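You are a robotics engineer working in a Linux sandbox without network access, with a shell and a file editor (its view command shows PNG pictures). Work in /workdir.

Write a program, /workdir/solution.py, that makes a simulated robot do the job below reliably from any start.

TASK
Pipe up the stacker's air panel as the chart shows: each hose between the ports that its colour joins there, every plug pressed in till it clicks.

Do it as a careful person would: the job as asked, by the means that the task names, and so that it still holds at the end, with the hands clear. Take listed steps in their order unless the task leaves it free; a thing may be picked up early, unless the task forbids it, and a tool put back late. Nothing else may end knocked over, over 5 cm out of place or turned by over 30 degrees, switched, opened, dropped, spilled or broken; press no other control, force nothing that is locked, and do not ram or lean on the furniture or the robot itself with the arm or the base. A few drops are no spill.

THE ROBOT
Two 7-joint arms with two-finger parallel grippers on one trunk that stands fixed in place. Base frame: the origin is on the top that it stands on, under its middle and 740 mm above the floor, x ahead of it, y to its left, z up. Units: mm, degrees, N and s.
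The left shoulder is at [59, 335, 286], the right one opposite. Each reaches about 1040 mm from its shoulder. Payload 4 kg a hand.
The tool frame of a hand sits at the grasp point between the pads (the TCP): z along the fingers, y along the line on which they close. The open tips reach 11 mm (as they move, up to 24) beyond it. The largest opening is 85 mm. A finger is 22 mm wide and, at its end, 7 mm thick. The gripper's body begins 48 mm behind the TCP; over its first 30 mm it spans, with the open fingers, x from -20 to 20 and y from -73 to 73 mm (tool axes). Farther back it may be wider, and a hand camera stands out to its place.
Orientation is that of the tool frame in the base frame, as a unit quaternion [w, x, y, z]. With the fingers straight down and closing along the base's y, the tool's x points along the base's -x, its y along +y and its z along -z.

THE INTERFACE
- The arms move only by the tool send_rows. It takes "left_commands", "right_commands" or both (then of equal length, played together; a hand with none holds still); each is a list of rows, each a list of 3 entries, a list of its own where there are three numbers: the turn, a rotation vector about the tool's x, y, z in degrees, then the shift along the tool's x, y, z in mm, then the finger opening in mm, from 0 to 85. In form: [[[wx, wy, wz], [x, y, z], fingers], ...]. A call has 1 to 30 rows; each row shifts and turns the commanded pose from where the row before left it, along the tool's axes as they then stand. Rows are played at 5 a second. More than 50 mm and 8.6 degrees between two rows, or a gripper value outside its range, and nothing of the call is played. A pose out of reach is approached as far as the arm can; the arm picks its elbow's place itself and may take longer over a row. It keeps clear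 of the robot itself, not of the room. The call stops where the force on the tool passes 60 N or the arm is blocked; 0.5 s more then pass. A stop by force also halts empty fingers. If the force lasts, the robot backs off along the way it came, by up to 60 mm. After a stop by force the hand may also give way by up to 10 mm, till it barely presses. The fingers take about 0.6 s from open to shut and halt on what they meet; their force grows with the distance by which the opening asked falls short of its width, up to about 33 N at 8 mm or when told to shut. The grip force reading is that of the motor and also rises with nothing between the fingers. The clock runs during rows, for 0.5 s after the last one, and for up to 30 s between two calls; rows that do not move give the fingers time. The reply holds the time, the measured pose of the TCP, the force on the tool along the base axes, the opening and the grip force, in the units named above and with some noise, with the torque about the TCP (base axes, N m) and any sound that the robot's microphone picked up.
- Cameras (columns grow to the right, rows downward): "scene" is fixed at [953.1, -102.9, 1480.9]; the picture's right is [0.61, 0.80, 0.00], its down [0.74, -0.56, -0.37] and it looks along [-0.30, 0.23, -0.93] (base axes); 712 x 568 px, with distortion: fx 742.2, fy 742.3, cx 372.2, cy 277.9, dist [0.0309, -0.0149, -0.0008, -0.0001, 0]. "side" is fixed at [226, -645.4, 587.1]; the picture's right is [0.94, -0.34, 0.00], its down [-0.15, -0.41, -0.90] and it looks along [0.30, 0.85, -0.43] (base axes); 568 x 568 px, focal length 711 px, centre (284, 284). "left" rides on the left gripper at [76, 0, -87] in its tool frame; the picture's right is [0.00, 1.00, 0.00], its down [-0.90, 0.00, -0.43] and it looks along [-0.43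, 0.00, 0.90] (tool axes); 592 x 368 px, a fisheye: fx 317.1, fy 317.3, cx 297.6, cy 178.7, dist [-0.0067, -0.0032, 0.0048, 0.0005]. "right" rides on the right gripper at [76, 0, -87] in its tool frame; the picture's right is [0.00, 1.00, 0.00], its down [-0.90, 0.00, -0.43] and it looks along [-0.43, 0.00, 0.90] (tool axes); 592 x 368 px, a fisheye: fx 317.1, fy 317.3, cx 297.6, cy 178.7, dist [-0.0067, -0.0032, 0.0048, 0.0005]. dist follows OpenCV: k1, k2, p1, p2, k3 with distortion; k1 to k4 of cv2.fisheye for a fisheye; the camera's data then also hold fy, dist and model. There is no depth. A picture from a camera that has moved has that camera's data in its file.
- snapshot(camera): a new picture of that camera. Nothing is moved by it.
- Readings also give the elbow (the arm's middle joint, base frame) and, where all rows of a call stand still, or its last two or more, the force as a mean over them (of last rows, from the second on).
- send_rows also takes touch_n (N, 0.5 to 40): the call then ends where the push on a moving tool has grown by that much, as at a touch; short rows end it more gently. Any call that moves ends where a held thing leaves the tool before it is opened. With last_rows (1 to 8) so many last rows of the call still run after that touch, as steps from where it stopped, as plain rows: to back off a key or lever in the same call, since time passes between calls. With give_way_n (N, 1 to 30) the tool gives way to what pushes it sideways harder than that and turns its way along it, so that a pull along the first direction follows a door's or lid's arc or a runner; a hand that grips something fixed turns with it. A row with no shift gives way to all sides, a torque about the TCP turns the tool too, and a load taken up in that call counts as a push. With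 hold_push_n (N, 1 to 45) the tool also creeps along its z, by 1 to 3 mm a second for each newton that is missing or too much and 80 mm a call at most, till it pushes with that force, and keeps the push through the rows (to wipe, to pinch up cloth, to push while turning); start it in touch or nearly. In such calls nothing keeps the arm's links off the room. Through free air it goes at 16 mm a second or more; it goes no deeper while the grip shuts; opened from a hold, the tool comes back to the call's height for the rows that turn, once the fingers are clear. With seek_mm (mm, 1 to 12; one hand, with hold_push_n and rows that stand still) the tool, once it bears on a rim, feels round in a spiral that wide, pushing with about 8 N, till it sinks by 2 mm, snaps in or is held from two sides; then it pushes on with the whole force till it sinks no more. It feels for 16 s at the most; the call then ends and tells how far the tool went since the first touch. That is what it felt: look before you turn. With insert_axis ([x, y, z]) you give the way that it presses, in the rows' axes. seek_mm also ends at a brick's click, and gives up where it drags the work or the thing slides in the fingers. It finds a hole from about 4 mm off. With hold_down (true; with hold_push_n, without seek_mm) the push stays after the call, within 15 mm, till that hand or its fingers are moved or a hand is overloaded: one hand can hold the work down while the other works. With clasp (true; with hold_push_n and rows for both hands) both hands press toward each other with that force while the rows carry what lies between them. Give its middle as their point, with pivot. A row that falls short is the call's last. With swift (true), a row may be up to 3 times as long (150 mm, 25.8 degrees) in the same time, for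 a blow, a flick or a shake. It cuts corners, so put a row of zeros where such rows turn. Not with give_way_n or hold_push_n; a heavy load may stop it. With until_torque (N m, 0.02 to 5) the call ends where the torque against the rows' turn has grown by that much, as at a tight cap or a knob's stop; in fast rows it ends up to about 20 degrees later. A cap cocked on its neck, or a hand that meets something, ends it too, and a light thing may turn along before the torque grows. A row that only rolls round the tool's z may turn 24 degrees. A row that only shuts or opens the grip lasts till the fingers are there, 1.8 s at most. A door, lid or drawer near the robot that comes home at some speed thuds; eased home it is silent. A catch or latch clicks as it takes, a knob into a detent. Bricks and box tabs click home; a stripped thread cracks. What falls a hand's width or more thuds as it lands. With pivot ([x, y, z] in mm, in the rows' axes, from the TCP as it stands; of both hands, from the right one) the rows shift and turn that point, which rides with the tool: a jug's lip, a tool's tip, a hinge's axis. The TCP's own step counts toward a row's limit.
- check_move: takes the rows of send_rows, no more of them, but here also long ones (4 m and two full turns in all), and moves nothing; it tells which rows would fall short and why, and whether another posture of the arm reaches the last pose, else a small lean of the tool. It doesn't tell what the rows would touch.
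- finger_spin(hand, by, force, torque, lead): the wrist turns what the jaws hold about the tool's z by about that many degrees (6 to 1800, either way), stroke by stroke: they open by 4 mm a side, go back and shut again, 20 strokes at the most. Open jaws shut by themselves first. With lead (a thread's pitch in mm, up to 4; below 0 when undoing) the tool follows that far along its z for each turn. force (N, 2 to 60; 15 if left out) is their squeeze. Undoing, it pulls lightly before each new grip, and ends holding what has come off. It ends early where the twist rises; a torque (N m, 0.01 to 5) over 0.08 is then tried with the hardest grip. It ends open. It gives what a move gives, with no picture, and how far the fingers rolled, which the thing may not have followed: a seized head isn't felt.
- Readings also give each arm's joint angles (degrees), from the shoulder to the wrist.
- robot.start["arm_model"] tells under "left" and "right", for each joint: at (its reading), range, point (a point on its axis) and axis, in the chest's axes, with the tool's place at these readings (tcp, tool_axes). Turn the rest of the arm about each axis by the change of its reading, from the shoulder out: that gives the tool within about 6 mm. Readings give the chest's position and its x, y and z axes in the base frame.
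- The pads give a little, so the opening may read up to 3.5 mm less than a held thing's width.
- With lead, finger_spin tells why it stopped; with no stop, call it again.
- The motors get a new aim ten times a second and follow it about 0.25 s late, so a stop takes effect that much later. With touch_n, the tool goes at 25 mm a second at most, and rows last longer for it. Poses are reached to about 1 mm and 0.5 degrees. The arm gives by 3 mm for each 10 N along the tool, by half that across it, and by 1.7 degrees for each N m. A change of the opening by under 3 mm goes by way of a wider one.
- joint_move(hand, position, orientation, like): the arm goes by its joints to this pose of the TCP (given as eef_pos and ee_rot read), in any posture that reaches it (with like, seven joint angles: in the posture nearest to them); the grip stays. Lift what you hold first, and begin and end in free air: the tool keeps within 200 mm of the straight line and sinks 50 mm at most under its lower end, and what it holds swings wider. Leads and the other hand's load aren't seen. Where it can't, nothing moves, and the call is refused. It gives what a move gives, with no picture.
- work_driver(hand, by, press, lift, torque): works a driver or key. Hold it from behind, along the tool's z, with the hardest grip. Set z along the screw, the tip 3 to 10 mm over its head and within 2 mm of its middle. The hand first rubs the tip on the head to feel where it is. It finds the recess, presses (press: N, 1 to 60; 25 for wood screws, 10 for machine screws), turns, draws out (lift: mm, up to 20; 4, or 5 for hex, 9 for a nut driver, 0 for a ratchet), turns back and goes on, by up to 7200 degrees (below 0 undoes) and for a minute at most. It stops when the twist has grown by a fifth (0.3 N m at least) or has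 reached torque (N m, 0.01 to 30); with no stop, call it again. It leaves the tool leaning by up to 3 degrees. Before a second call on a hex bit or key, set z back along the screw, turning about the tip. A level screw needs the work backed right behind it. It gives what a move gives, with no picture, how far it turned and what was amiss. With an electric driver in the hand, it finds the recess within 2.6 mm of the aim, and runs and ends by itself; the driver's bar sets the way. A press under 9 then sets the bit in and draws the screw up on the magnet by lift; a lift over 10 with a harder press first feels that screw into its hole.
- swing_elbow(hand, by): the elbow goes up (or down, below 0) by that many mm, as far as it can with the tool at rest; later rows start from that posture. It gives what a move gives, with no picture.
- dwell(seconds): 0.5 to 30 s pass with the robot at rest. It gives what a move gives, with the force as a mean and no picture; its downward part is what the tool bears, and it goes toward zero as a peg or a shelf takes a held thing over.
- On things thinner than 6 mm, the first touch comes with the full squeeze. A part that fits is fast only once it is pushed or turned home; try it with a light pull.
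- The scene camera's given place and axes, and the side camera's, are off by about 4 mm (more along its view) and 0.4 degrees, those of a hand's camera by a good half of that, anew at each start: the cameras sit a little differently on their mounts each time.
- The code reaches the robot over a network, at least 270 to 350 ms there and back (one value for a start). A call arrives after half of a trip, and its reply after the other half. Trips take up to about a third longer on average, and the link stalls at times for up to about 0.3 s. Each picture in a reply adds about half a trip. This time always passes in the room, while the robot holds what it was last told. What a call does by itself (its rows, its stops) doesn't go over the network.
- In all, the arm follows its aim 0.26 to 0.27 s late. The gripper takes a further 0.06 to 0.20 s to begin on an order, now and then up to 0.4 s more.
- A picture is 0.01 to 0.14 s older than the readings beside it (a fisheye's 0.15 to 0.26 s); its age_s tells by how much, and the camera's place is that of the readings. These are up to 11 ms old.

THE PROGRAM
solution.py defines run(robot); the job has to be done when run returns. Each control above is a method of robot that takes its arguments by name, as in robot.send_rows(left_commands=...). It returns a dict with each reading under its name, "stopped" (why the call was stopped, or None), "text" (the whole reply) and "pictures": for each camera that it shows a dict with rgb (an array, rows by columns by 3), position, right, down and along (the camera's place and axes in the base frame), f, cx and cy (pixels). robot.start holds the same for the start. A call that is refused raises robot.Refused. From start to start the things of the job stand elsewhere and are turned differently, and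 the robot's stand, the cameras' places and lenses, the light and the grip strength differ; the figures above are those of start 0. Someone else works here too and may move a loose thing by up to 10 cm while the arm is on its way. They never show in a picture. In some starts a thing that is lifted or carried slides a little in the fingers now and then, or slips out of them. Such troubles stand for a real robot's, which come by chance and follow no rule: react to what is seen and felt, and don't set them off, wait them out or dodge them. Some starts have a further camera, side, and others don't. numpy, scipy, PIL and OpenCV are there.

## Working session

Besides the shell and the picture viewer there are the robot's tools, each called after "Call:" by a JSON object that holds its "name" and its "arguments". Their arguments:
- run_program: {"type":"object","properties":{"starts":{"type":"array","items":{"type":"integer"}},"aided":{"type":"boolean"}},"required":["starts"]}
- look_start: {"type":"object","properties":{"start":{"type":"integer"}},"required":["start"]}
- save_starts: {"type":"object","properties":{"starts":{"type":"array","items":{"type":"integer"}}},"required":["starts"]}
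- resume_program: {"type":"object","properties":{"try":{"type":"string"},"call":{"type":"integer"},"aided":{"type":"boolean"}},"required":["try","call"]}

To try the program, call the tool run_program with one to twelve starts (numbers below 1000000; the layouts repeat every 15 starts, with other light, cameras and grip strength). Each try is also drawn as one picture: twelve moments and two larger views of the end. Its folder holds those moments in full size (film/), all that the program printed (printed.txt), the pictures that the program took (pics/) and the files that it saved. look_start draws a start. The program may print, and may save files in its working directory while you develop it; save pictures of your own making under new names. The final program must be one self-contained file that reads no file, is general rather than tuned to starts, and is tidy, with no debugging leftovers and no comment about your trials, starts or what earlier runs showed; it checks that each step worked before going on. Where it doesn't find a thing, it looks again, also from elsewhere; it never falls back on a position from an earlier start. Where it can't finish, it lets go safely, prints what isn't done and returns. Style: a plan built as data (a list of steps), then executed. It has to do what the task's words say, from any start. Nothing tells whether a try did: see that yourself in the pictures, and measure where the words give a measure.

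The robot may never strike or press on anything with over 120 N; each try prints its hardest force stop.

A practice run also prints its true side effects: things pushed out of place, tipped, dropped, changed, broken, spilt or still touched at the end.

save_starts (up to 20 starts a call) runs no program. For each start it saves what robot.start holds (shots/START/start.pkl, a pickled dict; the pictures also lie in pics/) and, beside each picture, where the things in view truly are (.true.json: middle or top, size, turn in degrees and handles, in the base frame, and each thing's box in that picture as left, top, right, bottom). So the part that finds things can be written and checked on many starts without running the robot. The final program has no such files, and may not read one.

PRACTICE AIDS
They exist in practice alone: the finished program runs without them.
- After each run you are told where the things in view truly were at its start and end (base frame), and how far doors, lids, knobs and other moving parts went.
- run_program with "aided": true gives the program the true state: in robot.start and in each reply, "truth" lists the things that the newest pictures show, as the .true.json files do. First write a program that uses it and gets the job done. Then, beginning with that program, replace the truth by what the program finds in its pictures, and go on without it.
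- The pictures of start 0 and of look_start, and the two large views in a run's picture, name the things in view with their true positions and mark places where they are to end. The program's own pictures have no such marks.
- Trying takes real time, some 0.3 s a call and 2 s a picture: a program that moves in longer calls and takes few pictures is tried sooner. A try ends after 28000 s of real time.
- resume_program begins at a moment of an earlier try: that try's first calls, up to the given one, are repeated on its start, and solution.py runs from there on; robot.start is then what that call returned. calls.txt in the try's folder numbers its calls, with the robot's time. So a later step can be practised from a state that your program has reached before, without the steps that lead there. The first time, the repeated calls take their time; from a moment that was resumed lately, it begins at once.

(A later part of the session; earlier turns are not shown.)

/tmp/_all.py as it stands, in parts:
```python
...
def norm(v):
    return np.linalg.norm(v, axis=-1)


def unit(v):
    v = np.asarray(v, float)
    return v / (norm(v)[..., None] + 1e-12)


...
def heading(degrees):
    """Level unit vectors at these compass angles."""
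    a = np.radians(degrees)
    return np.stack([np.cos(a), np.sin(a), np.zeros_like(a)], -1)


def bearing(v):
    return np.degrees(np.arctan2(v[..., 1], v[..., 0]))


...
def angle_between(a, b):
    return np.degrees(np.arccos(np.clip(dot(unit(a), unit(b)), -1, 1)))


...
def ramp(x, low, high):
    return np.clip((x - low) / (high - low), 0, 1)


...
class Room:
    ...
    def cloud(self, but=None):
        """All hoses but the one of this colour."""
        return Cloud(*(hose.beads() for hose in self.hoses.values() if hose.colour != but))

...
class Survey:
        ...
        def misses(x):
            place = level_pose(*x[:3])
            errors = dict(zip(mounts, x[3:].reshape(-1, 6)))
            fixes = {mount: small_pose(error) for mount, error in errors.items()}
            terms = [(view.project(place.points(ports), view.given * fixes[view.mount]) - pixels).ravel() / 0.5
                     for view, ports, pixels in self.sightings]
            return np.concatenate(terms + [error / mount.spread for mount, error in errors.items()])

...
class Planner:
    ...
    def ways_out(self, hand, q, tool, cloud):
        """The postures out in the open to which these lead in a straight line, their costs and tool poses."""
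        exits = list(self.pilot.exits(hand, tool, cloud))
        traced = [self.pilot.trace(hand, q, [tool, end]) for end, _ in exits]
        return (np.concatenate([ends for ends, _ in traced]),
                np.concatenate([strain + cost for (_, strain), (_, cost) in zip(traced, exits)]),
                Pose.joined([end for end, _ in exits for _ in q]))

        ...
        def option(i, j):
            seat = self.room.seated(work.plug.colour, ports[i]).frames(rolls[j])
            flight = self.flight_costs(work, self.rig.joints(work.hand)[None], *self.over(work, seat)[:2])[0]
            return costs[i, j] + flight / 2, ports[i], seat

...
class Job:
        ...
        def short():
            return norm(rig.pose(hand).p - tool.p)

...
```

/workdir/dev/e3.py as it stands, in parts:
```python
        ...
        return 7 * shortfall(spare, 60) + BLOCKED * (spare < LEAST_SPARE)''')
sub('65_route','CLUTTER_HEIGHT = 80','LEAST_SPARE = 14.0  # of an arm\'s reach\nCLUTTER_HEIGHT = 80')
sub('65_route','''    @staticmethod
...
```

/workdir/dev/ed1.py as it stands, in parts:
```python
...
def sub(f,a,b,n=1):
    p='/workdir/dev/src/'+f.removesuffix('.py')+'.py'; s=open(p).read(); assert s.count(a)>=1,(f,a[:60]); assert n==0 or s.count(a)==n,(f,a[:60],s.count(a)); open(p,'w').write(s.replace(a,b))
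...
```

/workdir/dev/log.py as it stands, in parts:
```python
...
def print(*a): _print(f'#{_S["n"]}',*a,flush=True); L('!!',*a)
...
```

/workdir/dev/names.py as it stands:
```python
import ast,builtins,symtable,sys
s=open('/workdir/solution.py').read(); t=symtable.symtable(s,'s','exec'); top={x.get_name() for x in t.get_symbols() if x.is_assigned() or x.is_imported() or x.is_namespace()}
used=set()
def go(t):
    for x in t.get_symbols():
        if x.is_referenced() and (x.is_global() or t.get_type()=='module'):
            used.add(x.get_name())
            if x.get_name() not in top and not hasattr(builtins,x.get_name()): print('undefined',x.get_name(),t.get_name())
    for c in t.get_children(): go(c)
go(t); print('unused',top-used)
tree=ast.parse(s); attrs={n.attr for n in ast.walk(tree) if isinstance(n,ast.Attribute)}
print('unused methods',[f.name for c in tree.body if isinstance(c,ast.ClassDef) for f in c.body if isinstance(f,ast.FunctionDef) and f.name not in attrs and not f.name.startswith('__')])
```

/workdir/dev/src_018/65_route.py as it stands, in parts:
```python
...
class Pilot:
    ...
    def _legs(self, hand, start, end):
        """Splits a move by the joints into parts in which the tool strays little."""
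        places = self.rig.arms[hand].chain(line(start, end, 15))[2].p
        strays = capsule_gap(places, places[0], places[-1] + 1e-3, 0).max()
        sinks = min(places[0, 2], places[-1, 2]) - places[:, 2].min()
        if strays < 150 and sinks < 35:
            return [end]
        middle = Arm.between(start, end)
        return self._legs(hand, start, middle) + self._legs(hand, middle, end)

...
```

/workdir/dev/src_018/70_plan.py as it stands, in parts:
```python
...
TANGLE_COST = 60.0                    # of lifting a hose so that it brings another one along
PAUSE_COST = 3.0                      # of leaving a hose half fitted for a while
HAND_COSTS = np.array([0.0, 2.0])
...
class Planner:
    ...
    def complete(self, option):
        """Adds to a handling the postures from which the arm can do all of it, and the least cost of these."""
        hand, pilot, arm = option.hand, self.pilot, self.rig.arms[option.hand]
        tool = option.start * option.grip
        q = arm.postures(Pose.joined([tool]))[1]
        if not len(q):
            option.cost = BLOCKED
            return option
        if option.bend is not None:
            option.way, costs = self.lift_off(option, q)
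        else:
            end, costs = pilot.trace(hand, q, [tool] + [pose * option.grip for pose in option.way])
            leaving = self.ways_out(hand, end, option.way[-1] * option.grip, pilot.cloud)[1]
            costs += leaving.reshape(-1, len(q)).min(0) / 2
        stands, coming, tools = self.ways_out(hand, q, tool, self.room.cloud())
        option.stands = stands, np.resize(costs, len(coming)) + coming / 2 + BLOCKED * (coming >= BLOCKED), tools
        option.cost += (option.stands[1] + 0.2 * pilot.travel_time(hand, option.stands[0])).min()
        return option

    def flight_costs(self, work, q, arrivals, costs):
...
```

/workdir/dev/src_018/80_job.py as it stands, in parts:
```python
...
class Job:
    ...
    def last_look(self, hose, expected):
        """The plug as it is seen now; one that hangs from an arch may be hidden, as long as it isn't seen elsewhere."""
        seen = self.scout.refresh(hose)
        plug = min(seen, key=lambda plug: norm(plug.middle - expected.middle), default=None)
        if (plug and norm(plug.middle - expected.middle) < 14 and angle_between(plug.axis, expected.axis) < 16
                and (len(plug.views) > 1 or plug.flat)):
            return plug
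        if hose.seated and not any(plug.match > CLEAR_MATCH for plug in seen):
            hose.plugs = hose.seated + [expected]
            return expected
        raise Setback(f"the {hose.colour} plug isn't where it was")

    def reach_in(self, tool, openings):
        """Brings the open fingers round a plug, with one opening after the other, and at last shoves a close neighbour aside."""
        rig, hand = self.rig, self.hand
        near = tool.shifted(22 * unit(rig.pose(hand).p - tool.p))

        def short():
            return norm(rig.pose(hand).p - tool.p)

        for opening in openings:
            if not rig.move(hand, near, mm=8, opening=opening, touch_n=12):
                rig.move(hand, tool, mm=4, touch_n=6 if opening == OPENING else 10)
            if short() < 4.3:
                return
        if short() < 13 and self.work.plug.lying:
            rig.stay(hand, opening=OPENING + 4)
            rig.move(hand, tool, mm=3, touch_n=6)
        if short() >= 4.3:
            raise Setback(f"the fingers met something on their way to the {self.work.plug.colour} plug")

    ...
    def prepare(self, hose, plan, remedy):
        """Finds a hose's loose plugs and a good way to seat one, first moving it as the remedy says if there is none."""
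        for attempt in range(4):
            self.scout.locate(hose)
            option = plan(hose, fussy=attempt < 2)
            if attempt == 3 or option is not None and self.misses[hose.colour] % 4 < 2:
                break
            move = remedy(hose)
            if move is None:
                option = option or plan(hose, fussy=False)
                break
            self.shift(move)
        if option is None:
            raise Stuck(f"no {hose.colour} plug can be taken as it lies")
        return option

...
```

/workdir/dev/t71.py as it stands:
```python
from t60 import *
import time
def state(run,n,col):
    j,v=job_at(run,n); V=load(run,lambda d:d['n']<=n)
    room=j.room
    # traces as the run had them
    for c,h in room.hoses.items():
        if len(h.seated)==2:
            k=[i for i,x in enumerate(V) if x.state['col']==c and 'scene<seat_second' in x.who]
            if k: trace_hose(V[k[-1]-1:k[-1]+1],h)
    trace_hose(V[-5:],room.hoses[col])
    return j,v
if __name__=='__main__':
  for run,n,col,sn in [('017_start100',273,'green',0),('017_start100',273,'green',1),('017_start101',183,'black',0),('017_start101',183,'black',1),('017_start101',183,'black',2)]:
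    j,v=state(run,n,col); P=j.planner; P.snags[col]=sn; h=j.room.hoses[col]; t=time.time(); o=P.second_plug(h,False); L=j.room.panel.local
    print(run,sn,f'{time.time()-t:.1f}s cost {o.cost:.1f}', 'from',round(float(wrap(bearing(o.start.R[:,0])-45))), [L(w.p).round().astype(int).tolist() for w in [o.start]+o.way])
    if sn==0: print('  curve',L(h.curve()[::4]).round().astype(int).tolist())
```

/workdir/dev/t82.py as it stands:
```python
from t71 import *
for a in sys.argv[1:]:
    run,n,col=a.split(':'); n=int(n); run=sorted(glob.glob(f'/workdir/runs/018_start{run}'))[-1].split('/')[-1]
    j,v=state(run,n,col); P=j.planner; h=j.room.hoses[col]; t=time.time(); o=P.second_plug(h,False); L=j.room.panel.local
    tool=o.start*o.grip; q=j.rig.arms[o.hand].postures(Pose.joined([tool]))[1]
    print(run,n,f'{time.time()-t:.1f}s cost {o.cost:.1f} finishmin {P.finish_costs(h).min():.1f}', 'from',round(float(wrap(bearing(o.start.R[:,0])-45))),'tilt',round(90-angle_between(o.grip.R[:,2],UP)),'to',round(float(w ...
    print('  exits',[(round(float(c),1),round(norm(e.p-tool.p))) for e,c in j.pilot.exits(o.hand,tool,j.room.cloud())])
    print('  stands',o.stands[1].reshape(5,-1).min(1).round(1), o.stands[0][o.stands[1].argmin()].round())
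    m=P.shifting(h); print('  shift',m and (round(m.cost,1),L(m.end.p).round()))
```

```bash
cd /workdir/dev; export OMP_NUM_THREADS=1 OPENBLAS_NUM_THREADS=1; cat ed1.py; cat > e20.py <<'EOF'
from ed1 import *
sub('65_route',"""parts in which the tool strays little.""","""parts in which the tool strays little and no joint turns very far.""")
sub('65_route',"if strays < 150 and sinks < 35:","if strays < 150 and sinks < 35 and np.abs(end - start).max() < 135:")
sub('70_plan',"""        stands, coming, tools = self.ways_out(hand, q, tool, self.room.cloud())
""","""        stands, coming, tools = self.ways_out(hand, q, tool, self.room.cloud())
        if not option.plug.lying:
            along_hose = ramp(unit(tools.p - tool.p) @ heading(bearing(-tool.R[:, 2])), 0.16, 0.02)
            coming += 60 * along_hose
""")
sub('80_job',"""            if attempt == 3 or option is not None and self.misses[hose.colour] % 4 < 2:
                break
            move = remedy(hose)
            if move is None:
""","""            promising = option is not None and self.misses[hose.colour] % 4 < 2
            cramped = promising and hose.seated and attempt < 2 and option.cost > RISKY_COST
            if attempt == 3 or promising and not cramped:
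                break
            move = remedy(hose)
            if move is None or cramped and move.cost > option.cost / 3:
""")
sub('70_plan',"""PAUSE_COST = 3.0 ""","""RISKY_COST = 33.0                     # of a handling that is likely to fail
PAUSE_COST = 3.0 """)
sub('80_job',"short() < 13 and","short() < 18 and")
sub('80_job',"tries=6","tries=10")
sub('80_job',"""        if (plug and norm(plug.middle - expected.middle) < 14 and angle_between(plug.axis, expected.axis) < 16
                and (len(plug.views) > 1 or plug.flat)):
            return plug
""","""        if plug and angle_between(plug.axis, expected.axis) < 16:
            measured = len(plug.views) > 1 or plug.flat
            if norm(plug.middle - expected.middle) < (14 if measured else 6):
                return plug if measured else expected
""")
EOF
python3 e20.py; git diff --stat 2>/dev/null; diff -r src src_018 | grep -c '^<'; sed -n '/def certain/,/^def /p' src/50_plugs.py; cat src/00_head.py; cat t70.py
```

```text
import re
def sub(f,a,b,n=1):
    p='/workdir/dev/src/'+f.removesuffix('.py')+'.py'; s=open(p).read(); assert s.count(a)>=1,(f,a[:60]); assert n==0 or s.count(a)==n,(f,a[:60],s.count(a)); open(p,'w').write(s.replace(a,b))
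def between(f,a,b,new):
    p='/workdir/dev/src/'+f.removesuffix('.py')+'.py'; s=open(p).read(); i=s.index(a); j=s.index(b,i) if b else len(s); open(p,'w').write(s[:i]+new+s[j:])
16
def certain(plug):
    """Whether a plug is known well enough to reach for it: seen lying flat, or from two sides."""
    sights = np.array([view.pose.p - plug.middle for view in plug.views]).reshape(-1, 3)
    spread = angle_between(sights[:, None], sights).max(initial=0)
    return plug.match > CLEAR_MATCH and (spread > 28 or plug.flat and norm(sights).min() < 330)


"""Pipes up the stacker's air panel as its chart shows.

The panel, the chart and the hoses are found in the pictures.  Each hose is then
fitted in two steps: one plug is picked off the bench, turned nipple down and
pressed into its port, which leaves the springy hose standing as an arch; the
plug that hangs from the arch is then taken and pressed into the other port.

Units are mm, degrees, N and s; places are in the base frame unless named otherwise.
"""
import contextlib
import functools
import itertools
from dataclasses import dataclass, field, replace

import cv2
import numpy as np
from scipy.optimize import least_squares
from scipy.spatial import ConvexHull, cKDTree
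from scipy.spatial.transform import Rotation

UP = np.array([0.0, 0.0, 1.0])
HANDS = ("left", "right")
RNG = np.random.default_rng(1)


def other_hand(hand):
    return HANDS[hand == "left"]


class Setback(Exception):
    """A step did not work; it may be tried again from what is seen now."""


class Unreachable(Setback):
    """An arm has no way to where it should go."""


class Stuck(Setback):
    """Trying again at once would not help."""


class Refusal(Setback):
    """The robot refused a call, and nothing moved."""


from t10 import *
import fake, lib
def go(s,verbose=False):
    f,rig,room,pilot,pl,ch=setup(s)
    known = [room.panel.points([(x, y, 0) for x in PANEL_BLOCKS[0, :2] for y in PANEL_BLOCKS[0, 2:4]]),room.chart.points([[-CHART_HALF_WIDTH, 0, 0], [CHART_HALF_WIDTH, 0, 0]])]
    room.claim(np.concatenate(known + [hose.curve() for hose in room.hoses.values()]))
    job=Job(f); job.rig,job.room,job.pilot,job.planner=rig,room,pilot,pl; sc=job.scout=Scout(rig,room,pilot); sc.surveyed=set(HANDS); pilot.park('right')
    def ref(h,*a):
        for p in h.loose: p.match=1; p.flat=True
        h.path=usual_curve(*h.plugs)
        return h.loose
    sc.refresh=sc.locate=ref; sc.look=sc.scene=lambda:None; sc.gaping=lambda *a:False
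    sc.hanging=sc.partner=lambda c,p,*a:Plug(c,p*[1,1,0]+80*heading(bearing(job.held.R[:,0])+job.work.bend)+29*UP,-UP,1.)
    job.last_look=lambda h,e:e
    lib.trace_hose=lambda *a:0
    sr,jm=f.send_rows,f.joint_move; out=[]; worst={}
    def send(**k):
        r=sr(**k); r['heard']=''
        if k.get('hold_push_n')==22: r['heard']='snap'
        return r
    def jmove(**k):
        if job.holding:
            h=k['hand']; tools=rig.arms[h].chain(line(rig.joints(h),k['like'],20))[2]; fr=tools*job.work.grip.inverse(); P=hang(fr,job.work.bend)
            it=(P[...,3:,:]-tools.p[...,None,:])@tools.R
            for n,v in dict(b=room.bench_gap(P).min(),c=room.chart_gap(P).min(),r=room.far_gap(P).min(),h=pilot.cloud.tree.query(P.reshape(-1,3))[0].min(),d=(it@HAND_HULL[:,:3].T+HAND_HULL[:,3]).max(-1).min()).items(): worst[n]=min(worst.get(n,99),v)
        return jm(**k)
    f.send_rows=send; f.joint_move=jmove
    def note(tag):
        w=job.work; out.append(f"{w.plug.colour[:3]}{tag}{w.hand[0]}"+(f" b{w.back}" if w.back else '')+f" {w.cost:.0f}"+(f" T{angle_between(w.way[-1].R[:,2],-UP):.0f}" if worst else '')+''.join(f' {n}{v:.0f}!' for n,v in worst.items() if v<dict(b=5,c=25,r=0,h=20,d=0)[n])); worst.clear()
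    for n,tag in (('set_down','S'),('press_in','+')):
        def w(tag=tag,g=getattr(job,n)):
            def h(*a): note(tag); return g(*a)
            return h
        setattr(job,n,w())
    t=time.time(); turns=pl.order()
    und=execute(job,[Step(c,job.fit,(c,n),3) for c,n in turns])
    print(s,f'cpu {time.time()-t:.0f} sim {f.t:.0f}',und,' | '.join(out),flush=True)
for s in sys.argv[1:]: go(int(s))
```

```bash
cd /workdir/dev; export OMP_NUM_THREADS=1 OPENBLAS_NUM_THREADS=1; (timeout 400 python3 t70.py 11 > o11.txt 2>&1 &) ; python3 ops.py 018_start111 018_start109 | grep -E "red|black" | cut -c1-200; python3 t82.py 116:377:green 110:198:yellow
```

```text
order [('black', 1), ('red', 2), ('black', 2), ('yellow', 2), ('green', 2), ('blue', 2)] {'black': ('D', 'red')}
#14 sta black c34 t-15 [230, 96, 8]  
#35 fir black c21 t55   -> D from 120 bend -102 90deg turn(D 105,b-91,fin6) turn(D 90,b-75,fin6) turn(D 110,b-93,fin6) turn(D 110,b-92,fin6) S firNone
#78 sta red c72 t-30 [213, 39, 8]   !!#82 the red plug isn't where it was firNone
#86 sta red c81 t-30 [213, 38, 8]  
#105 fir red c20 t55   -> DOWN from -165 bend 102 91deg turn(DOWN -150,b75,fin4) turn(DOWN -130,b59,fin4) turn(DOWN -150,b75,fin4) turn(DOWN -150,b75,fin4) S
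#145 sec red c7 t55 [115, 72, 34] f180 -> C from 165 bend None 0deg !!#152 the fingers met something on their way to the
#159 sec red c14 t55 [115, 72, 34] f165 -> C from 165 bend None 0deg S
#179 sec black c12 t55 [159, 26, 26] f90 -> UP from -165 bend None 0deg S
order [('black', 1), ('red', 2), ('black', 2), ('yellow', 2), ('green', 2), ('blue', 2)] {'black': ('D', 'red')}
#18 sta black c45 t-30 [200, 125, 8]  
#40 fir black c17 t55   -> D from 120 bend -102 57deg turn(D 110,b115,fin15) turn(D 110,b117,fin15) turn(D 120,b108,fin15) turn(D 120,b122,fin16) S firNone
#88 sta red c40 t-30 [216, -3, 8]  
#103 fir red c21 t45   -> DOWN from -165 bend 102 59deg turn(DOWN 175,b111,fin4) turn(DOWN 175,b110,fin4) turn(DOWN 175,b110,fin5) S
#139 sec red c9 t55 [116, 98, 33] f-165 -> C from 165 bend None 0deg S
#158 sec black c20 t65 [59, -56, 34] f-150 -> UP from 105 bend None 0deg !!#165 the fingers closed to 0 mm, not on the black  secNone
#178 shi black c18 t55 [81, -38, 34]  
#193 sec black c14 t55 [36, -48, 33] f-150 -> UP from -180 bend None 0deg S
018_start116 377 4.0s cost 22.5 finishmin 3.3 from -150 tilt 55 to 75
  exits [(0.7, 90), (1.2, 70), (3.5, 230), (15.5, 250), (58.2, 250)]
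  stands [10.8 11.  12.4 48.5 69.8] [ 73.  61.  80. 106. 144. -54. -61.]
  shift (np.float64(5.3), array([-97.,  52.,  31.]))
018_start110 198 0.8s cost 2.5 finishmin 1.2 from -150 tilt 55 to -135
  exits [(0.5, 70), (1.2, 70), (2.8, 150), (7.3, 250), (32.7, 250)]
  stands [ 0.5  0.8  1.7 33.9 46.6] [29. 42. -3. 98. 39. 62. 51.]
  shift (np.float64(5.3), array([-103.,   99.,   31.]))
```

```bash
cd /workdir/dev; cat src/*.py > /tmp/f.py; python3 - <<'EOF'
import numpy as np,re
L=open('/tmp/f.py').read().split('\n')
n=np.array([len(l) for l in L]); print([(k,int((n>k).sum())) for k in (100,110,120,125,130,135)])
for i,l in enumerate(L):
    if l.startswith('# -----'): print(i,[x=='' for x in L[i-3:i]],l)
print([ (i,l) for i,l in enumerate(L) if re.search(r'truth|open\(|pickle|debug|TODO|trial|start \d|earlier run',l)])
print(repr('\n'.join(L[-3:])))
EOF
python3 names.py; cat o11.txt
```

```text
[(100, 419), (110, 228), (120, 103), (125, 55), (130, 28), (135, 12)]
45 [False, True, True] # ---------------------------------------------------------------- the things of the job
87 [False, True, True] # ---------------------------------------------------------------- geometry
232 [False, True, True] # ---------------------------------------------------------------- the arms
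375 [False, True, True] # ---------------------------------------------------------------- hoses, and what must not be hit
675 [False, True, True] # ---------------------------------------------------------------- pictures
827 [False, True, True] # ---------------------------------------------------------------- finding the panel and the chart
953 [False, True, True] # ---------------------------------------------------------------- measuring a plug by the outline of its sleeve
1039 [False, True, True] # ---------------------------------------------------------------- finding the plugs
1190 [False, True, True] # ---------------------------------------------------------------- seeking a plug among look-alikes, in several pictures at once
1276 [False, True, True] # ---------------------------------------------------------------- following a hose through the pictures
1347 [False, True, True] # ---------------------------------------------------------------- driving the robot
1441 [False, True, True] # ---------------------------------------------------------------- getting about
1662 [False, True, True] # ---------------------------------------------------------------- choosing how to hold and seat a plug
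2306 [False, True, True] # ---------------------------------------------------------------- looking about
2585 [False, False, True] # ---------------------------------------------------------------- the job
[(221, '        trial = mean + RNG.standard_normal((size, len(mean))) @ root.T'), (222, '        trial[0], trial[1] = best, mean'), (223, '        scores = score(trial)'), (225, '        best, best_score = trial[order[0]], scores[order[0]]'), (226, '        away = trial[order] - mean'), (228, '        mean = trial[order].mean(0)')]
'    undone = [f"fit the {colour} hose" for colour, _ in turns] + execute(job, [Step("clear the hands", job.clear_hands)])\n    print("Not done: " + "; ".join(undone) if undone else "All hoses are in.")\n'
unused {'run'}
unused methods []
```

```bash
cd /workdir/dev; awk 'length>120{print substr(FILENAME,5,2)":"FNR":"$0}' src/*.py | sed -E 's/^([0-9]+:[0-9]+:) */\1/'; which black autopep8 yapf ruff
```

```text
05:35:HALF_ARCH = np.array([(0, 22), (5, 54), (15, 85), (30, 114), (50, 141), (72, 165), (84, 172), (95, 166), (98, 150), (95, 135),
05:38:[(0, 22), (12, 58), (41, 81), (77, 93), (114, 101), (147, 86), (142, 50), (121, 19), (106, -16), (95, -52), (87, -89), (79, -135)],
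05:39:[(22, 0), (58, -10), (90, -31), (118, -55), (149, -75), (175, -100), (163, -130), (137, -156), (119, -188), (105, -223),
30:67:arch += t ** 2 * off * [1, 1, 0] + off[2] * (ramp(t, 0.05, 0.5) * UP - 0.9 * np.sin(np.pi * t) ** 2 * unit(span))
30:117:"""Points along it from this plug or its first; only up from its port if it has one and the other plug is unknown."""
30:140:"""Rows of (x, y, z, stiffness, berth) that outline it, leaving out one plug and the hose round a place that far behind it.
30:186:"""From 0 to 1, the risk that what swings under these places down to these heights gets behind a plugged-in hose."""
30:245:"""From 0 to 1, the risk that others come along if a hose is lifted by this plug: it hooks one that it passes under, then over."""
30:248:under, over = ([norm(curve - place).argmin() / HOSE_POINTS for colour, place in lower.under if colour == upper.colour]
30:270:flat = np.hypot(np.maximum(0, np.maximum(b[0] - x, x - b[1])), np.maximum(0, np.maximum(b[2] - y, y - b[3])))
40:45:parts = ([(11, h, tip), (11, h + 8, tip), (11, h, tip - 38), (11, h + 15, tip - 38), (11, h + 12, tip - 14)],
40:62:skew = np.concatenate([2 * k[2] * x * y + k[3] * (r2 + 2 * x * x), k[2] * (r2 + 2 * y * y) + 2 * k[3] * x * y], -1)
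45:28:for pixels, tolerance, least in ((blobs(layer, 30 * scale ** 2, 700 * scale ** 2), 9.0, 7), (peaks(golden, 9 * scale, 0.02), 6.0, 8)):
45:99:if view.shows(mouth + 9 * heading(np.arange(0, 360, 60))).all() and unit(sight)[2] > 0.5 and norm(sight) < 420:
48:34:best = (slope / (rgb.max(-1) + 0.3) * leaves.clip(0) * np.exp(-0.5 * (t / reach) ** 2) * (np.abs(t) <= reach)).argmax(1)
48:57:return middle, axis, [(middle + own[..., i, :2] @ view.pose.R[:, :2].T, own[..., i, 2:]) for i, view in enumerate(views)]
48:66:for view, (place, bloom), (pixels, normals, _, _) in zip(views, seen, edges)]) / EDGE_NOISE
50:99:places = view.pose.p + view.rays(peaks(view.layer(colour), radius, 0.06, 300))[:, None] * np.geomspace(95, 460, 13)[:, None]
50:124:best = min(best, measure(views, mirrored), key=lambda fit: fit.misfit + 25 * fit.axis[2] ** 2 * (1 - fit.axis[2] ** 2))
50:140:if not fits and certain(known) and any(norm(np.cross(plug.middle - known.middle, unit(sight))) < 4 for plug in starts[1:]):
55:1:# ---------------------------------------------------------------- seeking a plug among look-alikes, in several pictures at once
55:3:SURFACE = np.array(  # on sleeve, ferrule and hose: radius, angle from the side that faces the camera, place along the plug
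55:9:"""How well a picture shows an even sleeve, a bright ferrule and a hose at these places: up to 1, and 0 if hidden."""
55:24:0.5 * ramp(root - ferrule[:, 1:], 0.05, 0.4), 0.6 * (ramp(hose - np.maximum(left, right), 0.03, 0.3) - ramp(hose, 0.5, 0.2))]
55:34:values = [padded[50 + y:, 50 + x:][:best.shape[0], :best.shape[1]] for x, y in np.rint([places.real, places.imag]).astype(int).T]
55:58:"""The loose plug near this seated one that the pictures together speak for most, with those that bear it out; or None."""
55:63:* (norm(np.cross(anchor.middle - middles, unit(middles - view.pose.p))) > 9) for view in views])
55:74:guesses = [Plug(colour, middles[i[k], j[k]], axes[j[k]]) for k in np.argsort(-score(middles[i, j], axes[j]))[:200]] if len(i) else []
55:75:plugs = sorted((refine(score, guess, [3, 3, 3, 8, 8]) for guess in apart(guesses, 9)[:8]), key=lambda plug: -plug.match)
55:78:plug, rival = plugs[0], max((other.match for other in plugs if norm(other.middle - plugs[0].middle) > 12), default=0)
57:12:values = view.sample(view.layer(colour) + 2 * view.free, points + np.multiply.outer([-0.2, 0.2, -1.2, 1.2], flank)) - 2
57:19:"""The likeliest ways of a hose from a plug, a stride for each of its usual places, with their last courses and scores."""
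57:40:(near, forth, gains), (far, back, more) = (feel_along(views, plug, way[1:STRIDES // 2 + 1], 0.8, not hose.seated)
57:60:return np.array([view.sample(view.layer(colour), strip) for view in views])[sharpness.argmax(0), np.arange(len(points))]
60:70:return self.call("send_rows", **{hand + "_commands": [[[0, 0, 0], s, self.opening[hand]] for s in shifts]}, **options)
60:83:stopped = self.call("joint_move", hand=hand, position=goal.p.tolist(), orientation=[w, x, y, z], like=q.tolist())
60:87:return self.swing(hand, arm.between(start, q), None, halvings - 1) and self.swing(hand, q, goal, halvings - 1)
65:41:cost = 5 * shortfall(margin, 28) + 6 * shortfall(hard, 50) + 10 * arm.locked(q) + BLOCKED * ((hard < 8) | (margin < 3))
65:58:gaps = np.min([self.room.bench_gap(points), self.room.far_gap(points), points[..., 2] - clutter], 0) - spheres[:, 3]
65:64:"""The cost of routes that go by the joints from posture to posture; where the wrist bends over, the elbow may stray."""
65:74:straying = 2 + 12 * ramp(norm(places[..., 3, :2]), 270, 200) + 25 * Arm.locked(straight) + 6 * ramp(tools.p[..., 2], 300, 150)
70:117:8 * shortfall(norm(tools.p - old.p) / 40 + norm(turn_of(old.R.T @ tools.R)) / 50, 1) for old in self.shunned)
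70:139:"""Ways to take a plug, or its hose behind it, only to move it: frames, grips, how far behind, and costs by hand."""
70:149:costs += np.abs(wrap(roll)) / (4 if low else 40) * straight.lying + 0.5 * (side < 0) + 4 * (back > 0) + back / 20
70:168:"""By compass angle from a first plug in this port: the risk that the other one lands on, against or behind something."""
70:177:return 2 * shortfall(self.room.far_gap(points).min(-1).clip(-30) - 10, 50) + 2 * self.pilot.cloud.cost(points, 12, 35).clip(0, 3)
70:192:return (self.sweep_cost(points) + self.drape_cost(work, tools) + self.pilot.cloud.hooking(points[..., 0, :], points[..., -1, 2])
70:196:"""Frames at which a hose hangs just free of the bench, to lift it to from this frame or to lay it down from; with costs."""
70:206:costs = (self.hard_cost(tools, 16) + self.stretch_cost(work.hand, tools, 0) + snag_cost(self.pilot.cloud.clearance(tools))
70:215:return tops, costs + inward / 45 + (tangled * (10 * share + 3 * (more == 0)) if tangled else 0.5 * share + more / 60)
70:239:"""The costs of bringing that partner to seat b, by (what is in the way, where it lands, hand, tilt, roll, new roll)."""
70:253:costs.append(np.float32(cost.clip(0, 60))[:, landing, station, :, passed].max(1).min(0).transpose(0, 3, 4, 1, 2))
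70:258:"""By first port: the costs of seating the first plug, of taking, carrying and seating the second, and of waiting.
70:269:self.holds(a, Hose(a.colour, [a]), clouds), self.landed_costs(a, clouds), self.carry_costs(a, b, clouds),
70:274:"""By first port: the costs of the seating by (hand, tilt, roll), and of all the rest by where the other plug lands.
70:297:return np.array([[first + at_angles(finish, ROLLS + bend) for bend in BENDS] for first, finish in prospects.values()])
70:300:"""The cost of picking a loose hose up, by (plug, bend, hand, tilt), and the best rolls by (plug, hand, tilt)."""
70:309:"""By plug, what the risk of a tangle adds to these costs: with hoses that aren't gone by then, or as it has tangled before."""
70:311:risks = [self.room.burden(hose, plug, gone) + 0.5 * any(norm(plug.middle - place) < 25 for place in last) for plug in hose.plugs]
70:322:crossing = [(a, b) for a, b in itertools.permutations(hoses, 2) if arches[a].hurdle(*map(self.room.port, hoses[b].ports))]
70:328:picks[colour] = np.minimum(self.pick_costs(hose)[0], STAGING_COST + BLOCKED * (TILTS > TILTS[PICK_TILTS - 1]))
70:331:prospects = self.prospects(tables[colour], *([int(name in names) for name in things[colour]] for names in (present, coming)))
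70:338:turns += [(cost + min(costs(b, done | {port}).values()) + PAUSE_COST, [(a, 1), (b, 2), (a, 2)], {a: (port, b)})
70:370:"""An estimate for flying a hanging hose from each of these postures to the best of those that have these costs."""
70:379:"""The best way up for a hose that is to be flown elsewhere, and the costs of it and of the flight from each of these postures."""
70:397:"""The postures from which a hanging hose can come straight down to its end or this one, their costs and tool poses."""
70:424:"""How to seat one plug of a hose that lies loose; None if it can't be or, when fussy, is better laid out anew."""
70:435:start, seat = plug.frames(rolls[end][hand, tilt]), self.room.seated(hose.colour, port).frames(ROLLS[roll])
70:438:prospects={name: (first[hand, tilt], finish) for name, (first, finish) in prospects.items()})
70:449:costs = np.array([at_angles(first, rolls) + at_angles(finish, rolls + work.bend) + change / 40 + reluctance * (change > 1)
70:472:"""How to seat the plug that hangs from the arch; None if it can't be or, when fussy, is better stood elsewhere."""
70:498:return self.best((Handling(HANDS[hand], plug, seats[roll], grip_pose(TILTS[tilt], grip_depth(plug), back=3), [seats[roll]],
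70:499:costs[hand, tilt, roll], seats[roll], plug.port) for hand, tilt, roll in cheapest(costs, 30)), 6)
70:509:return at_angles(costs, bearing(hose.loose[0].middle - hose.seated[0].middle)) > costs.min() + 1.5 * STAGING_COST
70:526:options.append(Handling(HANDS[hand], plug, starts[i], grips[i], way, takes[hand, i] + landings[j] + costs[k] + cost,
70:531:"""The costs of these frames for a plug that hangs from an arch: of what it touches, of hard things and of stretching."""
70:536:+ sum(cloud.cost(points, spheres[:, 3], 14) + snag_cost(cloud.clearance(tools)) for cloud in (others, own)))
70:540:"""The frames, if any, through which a plug first goes low down so as to rise clear of the arches, and their cost.
70:552:passing = sum(self.passing_costs(hand, anchor, low.shifted(np.multiply.outer([0.3, 0.65, 1], steps)), grip)).max(0)
70:570:cost = toll + 15 * ramp(taut, 240, 320) ** 2 + height / 200 + abs(bulge) / 200 + 0.5 * (haste != 1) + 1.5 * (ends < 0.8)
70:574:way = [Pose(p, R) for p, R in zip(places, spin(UP, yaw * share ** haste) @ tipped)] + [seat.shifted(HOVER * UP)]
70:576:best = min(best, (first + way, cost + touch.max() + hard[2:].max() + stretch.max()), key=lambda found: found[1])
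70:604:+ 20 * shortfall(self.room.far_gap(points).min(-1), 50) + self.pilot.cloud.cost(points, 4, 20).clip(0, 4)
70:637:costs += 15 * shortfall(norm(frames.p - plug.middle) + angle_between(frames.R[..., 2], plug.axis), 90) + burden
75:32:+ 2 * self.room.cloud().cost(lines, 2, 8).clip(0, 4) + 12 * unit(eyes)[:, 2] * (min(elevations) < 45))
75:61:self.pilot.stand_at(hand, self.rig.home[hand].shifted(np.array([[-40, aside, 60], [-120, aside, 90], [0, aside, 0]])))
75:99:taken.append(self.look_at(self.room.panel.points(PANEL_MIDDLE + [shift, 0, 0]), distance + np.array([0, 60, 120]),
75:128:and plug_match(view, plug.colour, plug.at(np.array([-1.0, 1.0])), np.array([-UP, -UP])).max() < 0.22]
75:157:spotted += [settle([view], plug, room) for plug in spot_lying(view, colour, room.may_hold_plug) if plug.match > 0.35]
75:158:support = {plug: plug.match + 0.5 * sum(other.match ** 2 for other in spotted if norm(other.middle - plug.middle) < 14)
75:166:hose.under = crossings(views, hose, [other for other in self.room.hoses.values() if other is not hose and not other.seated])
75:188:plugs = sorted(seen + [plug for plug in known if view not in plug.views and plug.match > 0.3], key=lambda plug: -plug.match)
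75:222:if sure and (len(hose.seated + sure) == 2 or close_looks >= 2 or close_looks and all(p.flat for p in hose.loose)):
75:243:and norm((plug.middle - anchor.middle)[:2]) > 30 and plug.middle[2] - self.room.ground(plug.middle) < 35]
75:262:"""The other plug of a hose that is held here, if the hand sees it beside that at about this height; else None."""
75:276:if look and (plug is before or plug and before and abs(wrap(bearing(plug.middle - held) - bearing(before.middle - held))) < 12):
80:83:"""Brings the open fingers round a plug, with one opening after the other, and at last shoves a close neighbour aside."""
80:110:self.pilot.travel(self.hand, *self.planner.over(self.work), functools.partial(self.planner.load_cost, self.work))
80:115:"""Flies a held first plug from this frame to a better way of seating it, if its partner's place calls for one; tells so."""
80:155:"""From just over its port, presses the held plug in at this frame, harder and harder; tells whether it clicked."""
80:198:hose.plugs = [plug] + hose.seated if hose.seated else self.planner.hanging(plug, bearing(work.end.R[:, 0]) + work.bend).plugs
80:234:"""Finds a hose's loose plugs and a good way to seat one, first moving it as the remedy says if there is none."""
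80:384:undone = [f"fit the {colour} hose" for colour, _ in turns] + execute(job, [Step("clear the hands", job.clear_hands)])which: no black in (/usr/local/sbin:/usr/local/bin:/usr/sbin:/usr/bin:/sbin:/bin)
which: no autopep8 in (/usr/local/sbin:/usr/local/bin:/usr/sbin:/usr/bin:/sbin:/bin)
which: no yapf in (/usr/local/sbin:/usr/local/bin:/usr/sbin:/usr/bin:/sbin:/bin)
which: no ruff in (/usr/local/sbin:/usr/local/bin:/usr/sbin:/usr/bin:/sbin:/bin)
```

```bash
cd /workdir/dev; cat build.sh; tail -n 30 o11.txt; ls -d src_*; pgrep -af python | head
```

```text
#!/bin/bash
cd /workdir/dev
if [ "$1" = final ]; then cat src/*.py > ../solution.py; else cat src/*.py log.py $1 > ../solution.py; fi
python3 -m py_compile ../solution.py && wc -l ../solution.py; date
src_007
src_009
src_012
src_013
src_014
src_015
src_016
src_017
src_017b
src_018
src_pre13
3223 timeout 400 python3 t70.py 11
```

```bash
cd /workdir/dev; ./build.sh; sleep 60; cat o11.txt | tail -n 30; pgrep -af t70; diff -r src_018 src | head -250
```

```text
3068 ../solution.py
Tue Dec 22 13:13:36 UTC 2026
11 cpu 82 sim 542 [] blaSl b18 32 T59 | bla+l 9 T27 | redSl 36 T59 | red+l 22 T59 | red+l 9 | bla+l 13 | yel+l 11 T90 | yel+l 2 | gre+l 29 T90 | gre+l 16 | blu+l 9 T90 | blu+l 3
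diff -r src_018/65_route.py src/65_route.py
113c113
<         """Splits a move by the joints into parts in which the tool strays little."""
---
>         """Splits a move by the joints into parts in which the tool strays little and no joint turns very far."""
117c117
<         if strays < 150 and sinks < 35:
---
>         if strays < 150 and sinks < 35 and np.abs(end - start).max() < 135:
diff -r src_018/70_plan.py src/70_plan.py
15a16
> RISKY_COST = 33.0                     # of a handling that is likely to fail
360a362,364
>         if not option.plug.lying:
>             along_hose = ramp(unit(tools.p - tool.p) @ heading(bearing(-tool.R[:, 2])), 0.16, 0.02)
>             coming += 60 * along_hose
diff -r src_018/80_job.py src/80_job.py
73,75c73,76
<         if (plug and norm(plug.middle - expected.middle) < 14 and angle_between(plug.axis, expected.axis) < 16
<                 and (len(plug.views) > 1 or plug.flat)):
<             return plug
---
>         if plug and angle_between(plug.axis, expected.axis) < 16:
>             measured = len(plug.views) > 1 or plug.flat
>             if norm(plug.middle - expected.middle) < (14 if measured else 6):
>                 return plug if measured else expected
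94c95
<         if short() < 13 and self.work.plug.lying:
---
>         if short() < 18 and self.work.plug.lying:
237c238,240
<             if attempt == 3 or option is not None and self.misses[hose.colour] % 4 < 2:
---
>             promising = option is not None and self.misses[hose.colour] % 4 < 2
>             cramped = promising and hose.seated and attempt < 2 and option.cost > RISKY_COST
>             if attempt == 3 or promising and not cramped:
240c243
<             if move is None:
---
>             if move is None or cramped and move.cost > option.cost / 3:
376c379
<         execute(job, [Step(f"fit the {colour} hose", job.fit, (colour, plugs), tries=6) for colour, plugs in turns]
---
>         execute(job, [Step(f"fit the {colour} hose", job.fit, (colour, plugs), tries=10) for colour, plugs in turns]
```

```bash
cd /workdir/dev; cp -r src src_022; ./build.sh; cat log.py | head -100
```

```text
3068 ../solution.py
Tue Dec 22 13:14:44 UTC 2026


# ---- dev logging
import pickle, time, sys, traceback
np.set_printoptions(precision=1, suppress=True, linewidth=250)
_F=open('log.txt','w'); _print=print; _T0=time.time()
def L(*a): _print(*a,file=_F,flush=True)
def print(*a): _print(f'#{_S["n"]}',*a,flush=True); L('!!',*a)
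_S={'n':0,'cpu':0,'col':None,'job':None}
_call=Rig.call; _move=Rig.move
def _c(self,control,**k):
    t=time.time(); cpu=time.process_time()-_S['cpu']
    if t-_T0>3900: raise TimeoutError('dev limit')
    try:
        r=_call(self,control,**k)
    except Refusal as e:
        h=k.get('hand','left'); L(f"   refused {str(e)[:20]} from {self.joints(h).round().astype(int)} to {np.round(k.get('like',[0])).astype(int)} w{self.width(h)} p{self.pose(h).p} -> {np.array(k.get('position',0))}"); raise
    finally:
        _S['n']+=1; _S['cpu']=time.process_time()
    h=k.get('hand') or ('left' if 'left_commands' in k else 'right')
    n=self.now; ex=' '.join(f'{a[:5]}={b}' for a,b in k.items() if a in('touch_n','hold_push_n','seek_mm'))
    like=' dq %.0f'%np.abs(np.array(k['like'])-self.joints(h)).max() if 'like' in k else ' rows %d'%len(k.get(h+'_commands',[]))
    if 'like' in k and np.abs(np.array(k['like'])-self.joints(h)).max()>20: like+=f" like {np.round(k['like']).astype(int)}"
    L(f"   #{_S['n']} t={n['time']:.0f} cpu {cpu:.0f} real {time.time()-t:.0f} {h[0]}{like} {ex} p{self.pose(h).p} q{self.joints(h).round().astype(int)} F{self.force(h)} w{self.width(h)} {n.get('heard','')} {[v for a,v in n.items() if 'first touch' in a] or ''} {(r or '').split(': ',1)[-1][:70]}")
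    for l in n['text'].split('\n'):
        if not l.startswith(('left_','right_','chest','time','heard','stopped')) and 'joints allow' not in l and 'first touch' not in l: L('      txt',l[:150])
    return r
def _m(self,hand,*goals,**k):
    r=_move(self,hand,*goals,**k); T=self.pose(hand)
    if norm(T.p-goals[-1].p)>1.5: L(f"      miss {T.p-goals[-1].p} {norm(turn_of(T.R.T@goals[-1].R)):.1f}deg")
    return r
def _true(T,col): return [t for t in T or [] if t['name']==f'{col} hose plug']
def _l(self,camera):
    cpu=time.process_time()-_S['cpu']
    r=self.robot.snapshot(camera=camera); _S['n']+=1; _S['cpu']=time.process_time()
    picture=r['pictures'][camera]
    hand = (self.pose(camera), self.width(camera)) if camera in HANDS else ()
    v=View(picture, self.mounts[camera], *hand); v.n=_S['n']; v.truth=r.get('truth')
    who='<'.join(sys._getframe(i).f_code.co_name for i in (2,3,4) )
    P=dict(picture); P['rgb']=cv2.imencode('.png',picture['rgb'])[1]
    j=_S['job']; hold=j and j.holding and j.work or None
    state=j and dict(panel=j.room.panel and (j.room.panel.p,j.room.panel.R),chart=j.room.chart and (j.room.chart.p,j.room.chart.R),
        hoses={c:[(p.middle,p.axis,p.match,p.port) for p in h.plugs] for c,h in j.room.hoses.items()},grip=hold and (hold.grip.p,hold.grip.R),col=_S['col'])
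    with open('log.pkl','ab') as f: pickle.dump(dict(n=_S['n'],cam=camera,who=who,pic=P,now={k:x for k,x in self.now.items() if k not in('pictures','arm_model','text','truth')},truth=r.get('truth'),err=self.mounts[camera].error.copy(),state=state),f)
    tp=_true(v.truth,_S['col'])
    L(f"   #{_S['n']} look {camera} ({who}) cpu {cpu:.0f} true",[(t['centre'],t['yaw'],t['tilt']) for t in tp])
    if hold and tp:
        f=self.pose(hold.hand)*hold.grip.inverse(); t=min(tp,key=lambda t:norm(t['centre']-f.p))
        L(f"      in-hand err (n,y,a) {f.local(t['centre'])-[0,0,1.5]} tilt believed {angle_between(f.R[:,2],-UP):.0f} true {t['tilt']}")
    return v
Rig.call=_c; Rig.look=_l; Rig.move=_m
def _P(p): return f"{p.middle} ax{(p.axis*100).round().astype(int)} m{p.match:.2f} v{len(p.views)}{'f' if p.flat else ''}"
def _wrap(cls,name,before=None,after=None):
    f=getattr(cls,name)
    def g(self,*a,**k):
        if before: before(self,*a)
        r=f(self,*a,**k)
        if after: after(self,r,*a)
        return r
    setattr(cls,name,g)
def _opt(tag):
    def g(self,o,*a):
        if o is None: L(tag,None); return
        yaw=bearing(self.room.panel.R[:,0]); tilt=90-angle_between(o.grip.R[:,2],UP)
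        L(f"{tag} {o.plug.colour} {o.hand} cost {o.cost:.1f} tilt {tilt:.0f} plug {self.room.panel.local(o.plug.middle)} x-from {wrap(bearing(o.start.R[:,0])-yaw):.0f}",
          f"-> {o.port} from {wrap(bearing(o.end.R[:,0])-yaw):.0f} bend {o.bend} top {max(w.p[2] for w in o.way):.0f} {angle_between(o.way[-1].R[:,2],-UP):.0f}deg" if o.port else f"grip {o.grip.p} back {o.back} top {o.way[-1].p-o.start.p} -> {self.room.panel.local(o.end.p)} dir {wrap(bearing(o.end.R[:,2])-yaw):.0f}")
    return g
def _ref(self,r,hose,*a):
    tp=_true(self.views[-1].truth,hose.colour); out=[]
    for p in r:
        t=min(tp,key=lambda t:norm(t['centre']-p.middle),default=None)
        out.append(_P(p)+('' if t is None else f" err{p.at(1.5)-t['centre']} tilt {min(angle_between(p.axis,UP),angle_between(p.axis,-UP)):.0f}/{t['tilt']}"))
    L('   refresh',' | '.join(out))
_wrap(Job,'__init__',after=lambda s,r,*a:_S.update(job=s))
_wrap(Job,'fit',before=lambda s,c,n:(_S.update(col=c),L('== fit',c,n)))
_wrap(Scout,'refresh',after=_ref)
_wrap(Scout,'survey_ports',after=lambda s,r:L('survey',s.room.panel.p,bearing(s.room.panel.R[:,0]),s.rig.mounts[s.hand].error,[len(x[1]) for x in s.survey.sightings]))
_wrap(Scout,'find_hoses',after=lambda s,r:L('hoses',*[f"\n  {c} {[_P(p) for p in h.plugs]} under {set(dict(h.under))}" for c,h in s.room.hoses.items()]))
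_wrap(Planner,'order',after=lambda s,r,*a:L('order',r,s.pauses))
for _n in('first_plug','second_plug','staging','shifting','pressing'): _wrap(Planner,_n,after=_opt(_n))
_wrap(Pilot,'route',after=lambda s,r,h,a,b,*x:L(f'      route cost {r[0]:.1f} direct time {np.abs(a-b).max()/19:.1f} stops {len(r[1])-2}') if r[0]>np.abs(a-b).max()/19+8 else 0)
def _hang(self,p,col,held,*a):
    t=[t for t in _true(self.views[-1].truth,col) if norm(t['centre']-held)>20]
    L('   partner',p and f"{_P(p)} az {bearing(p.middle-held):.0f}",t and f"true rel {t[0]['centre']-held} az {bearing(t[0]['centre']-held):.0f}")
_wrap(Scout,'partner',after=_hang)
_wrap(Planner,'turn_to_land',after=lambda s,r,w,*a:L(f"   turn {r} {w.port} from {wrap(bearing(w.end.R[:,0])-bearing(s.room.panel.R[:,0])):.0f} bend {w.bend:.0f} finish {at_angles(w.prospects[w.port][1],bearing(w.end.R[:,0])+w.bend):.1f}"))
_wrap(Job,'push_home',before=lambda s,a,k:(s.rig.robot.start.get('truth') and s.scout.look(),L(f"   seat tool z {(a*s.work.grip).p}")))
_wrap(Rig,'weigh',after=lambda s,r,*a:L(f'   weigh {r:.2f}'))
_wrap(Room,'burden',after=lambda s,r,h,p,*a:r and not a and L(f'   burden {h.colour} {p.middle} {r:.2f}'))
_wrap(Job,'grip_higher',before=lambda s:L('   grip higher'))
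_wrap(Scout,'check_ports',before=lambda s:L('== check'),after=lambda s,r:L('   checked',{c:len(h.seated) for c,h in s.room.hoses.items()}))
_run=run
def run(robot):
    try: _run(robot)
    finally:
        j=_S['job']
        if j.room.panel is not None: pickle.dump(dict(ports={p:j.room.port(p) for p in PORTS},sway={c:h.path for c,h in j.room.hoses.items()}),open('end.pkl','wb'))
        _print(f"real {time.time()-_T0:.0f} s, cpu {time.process_time():.0f} s")
```

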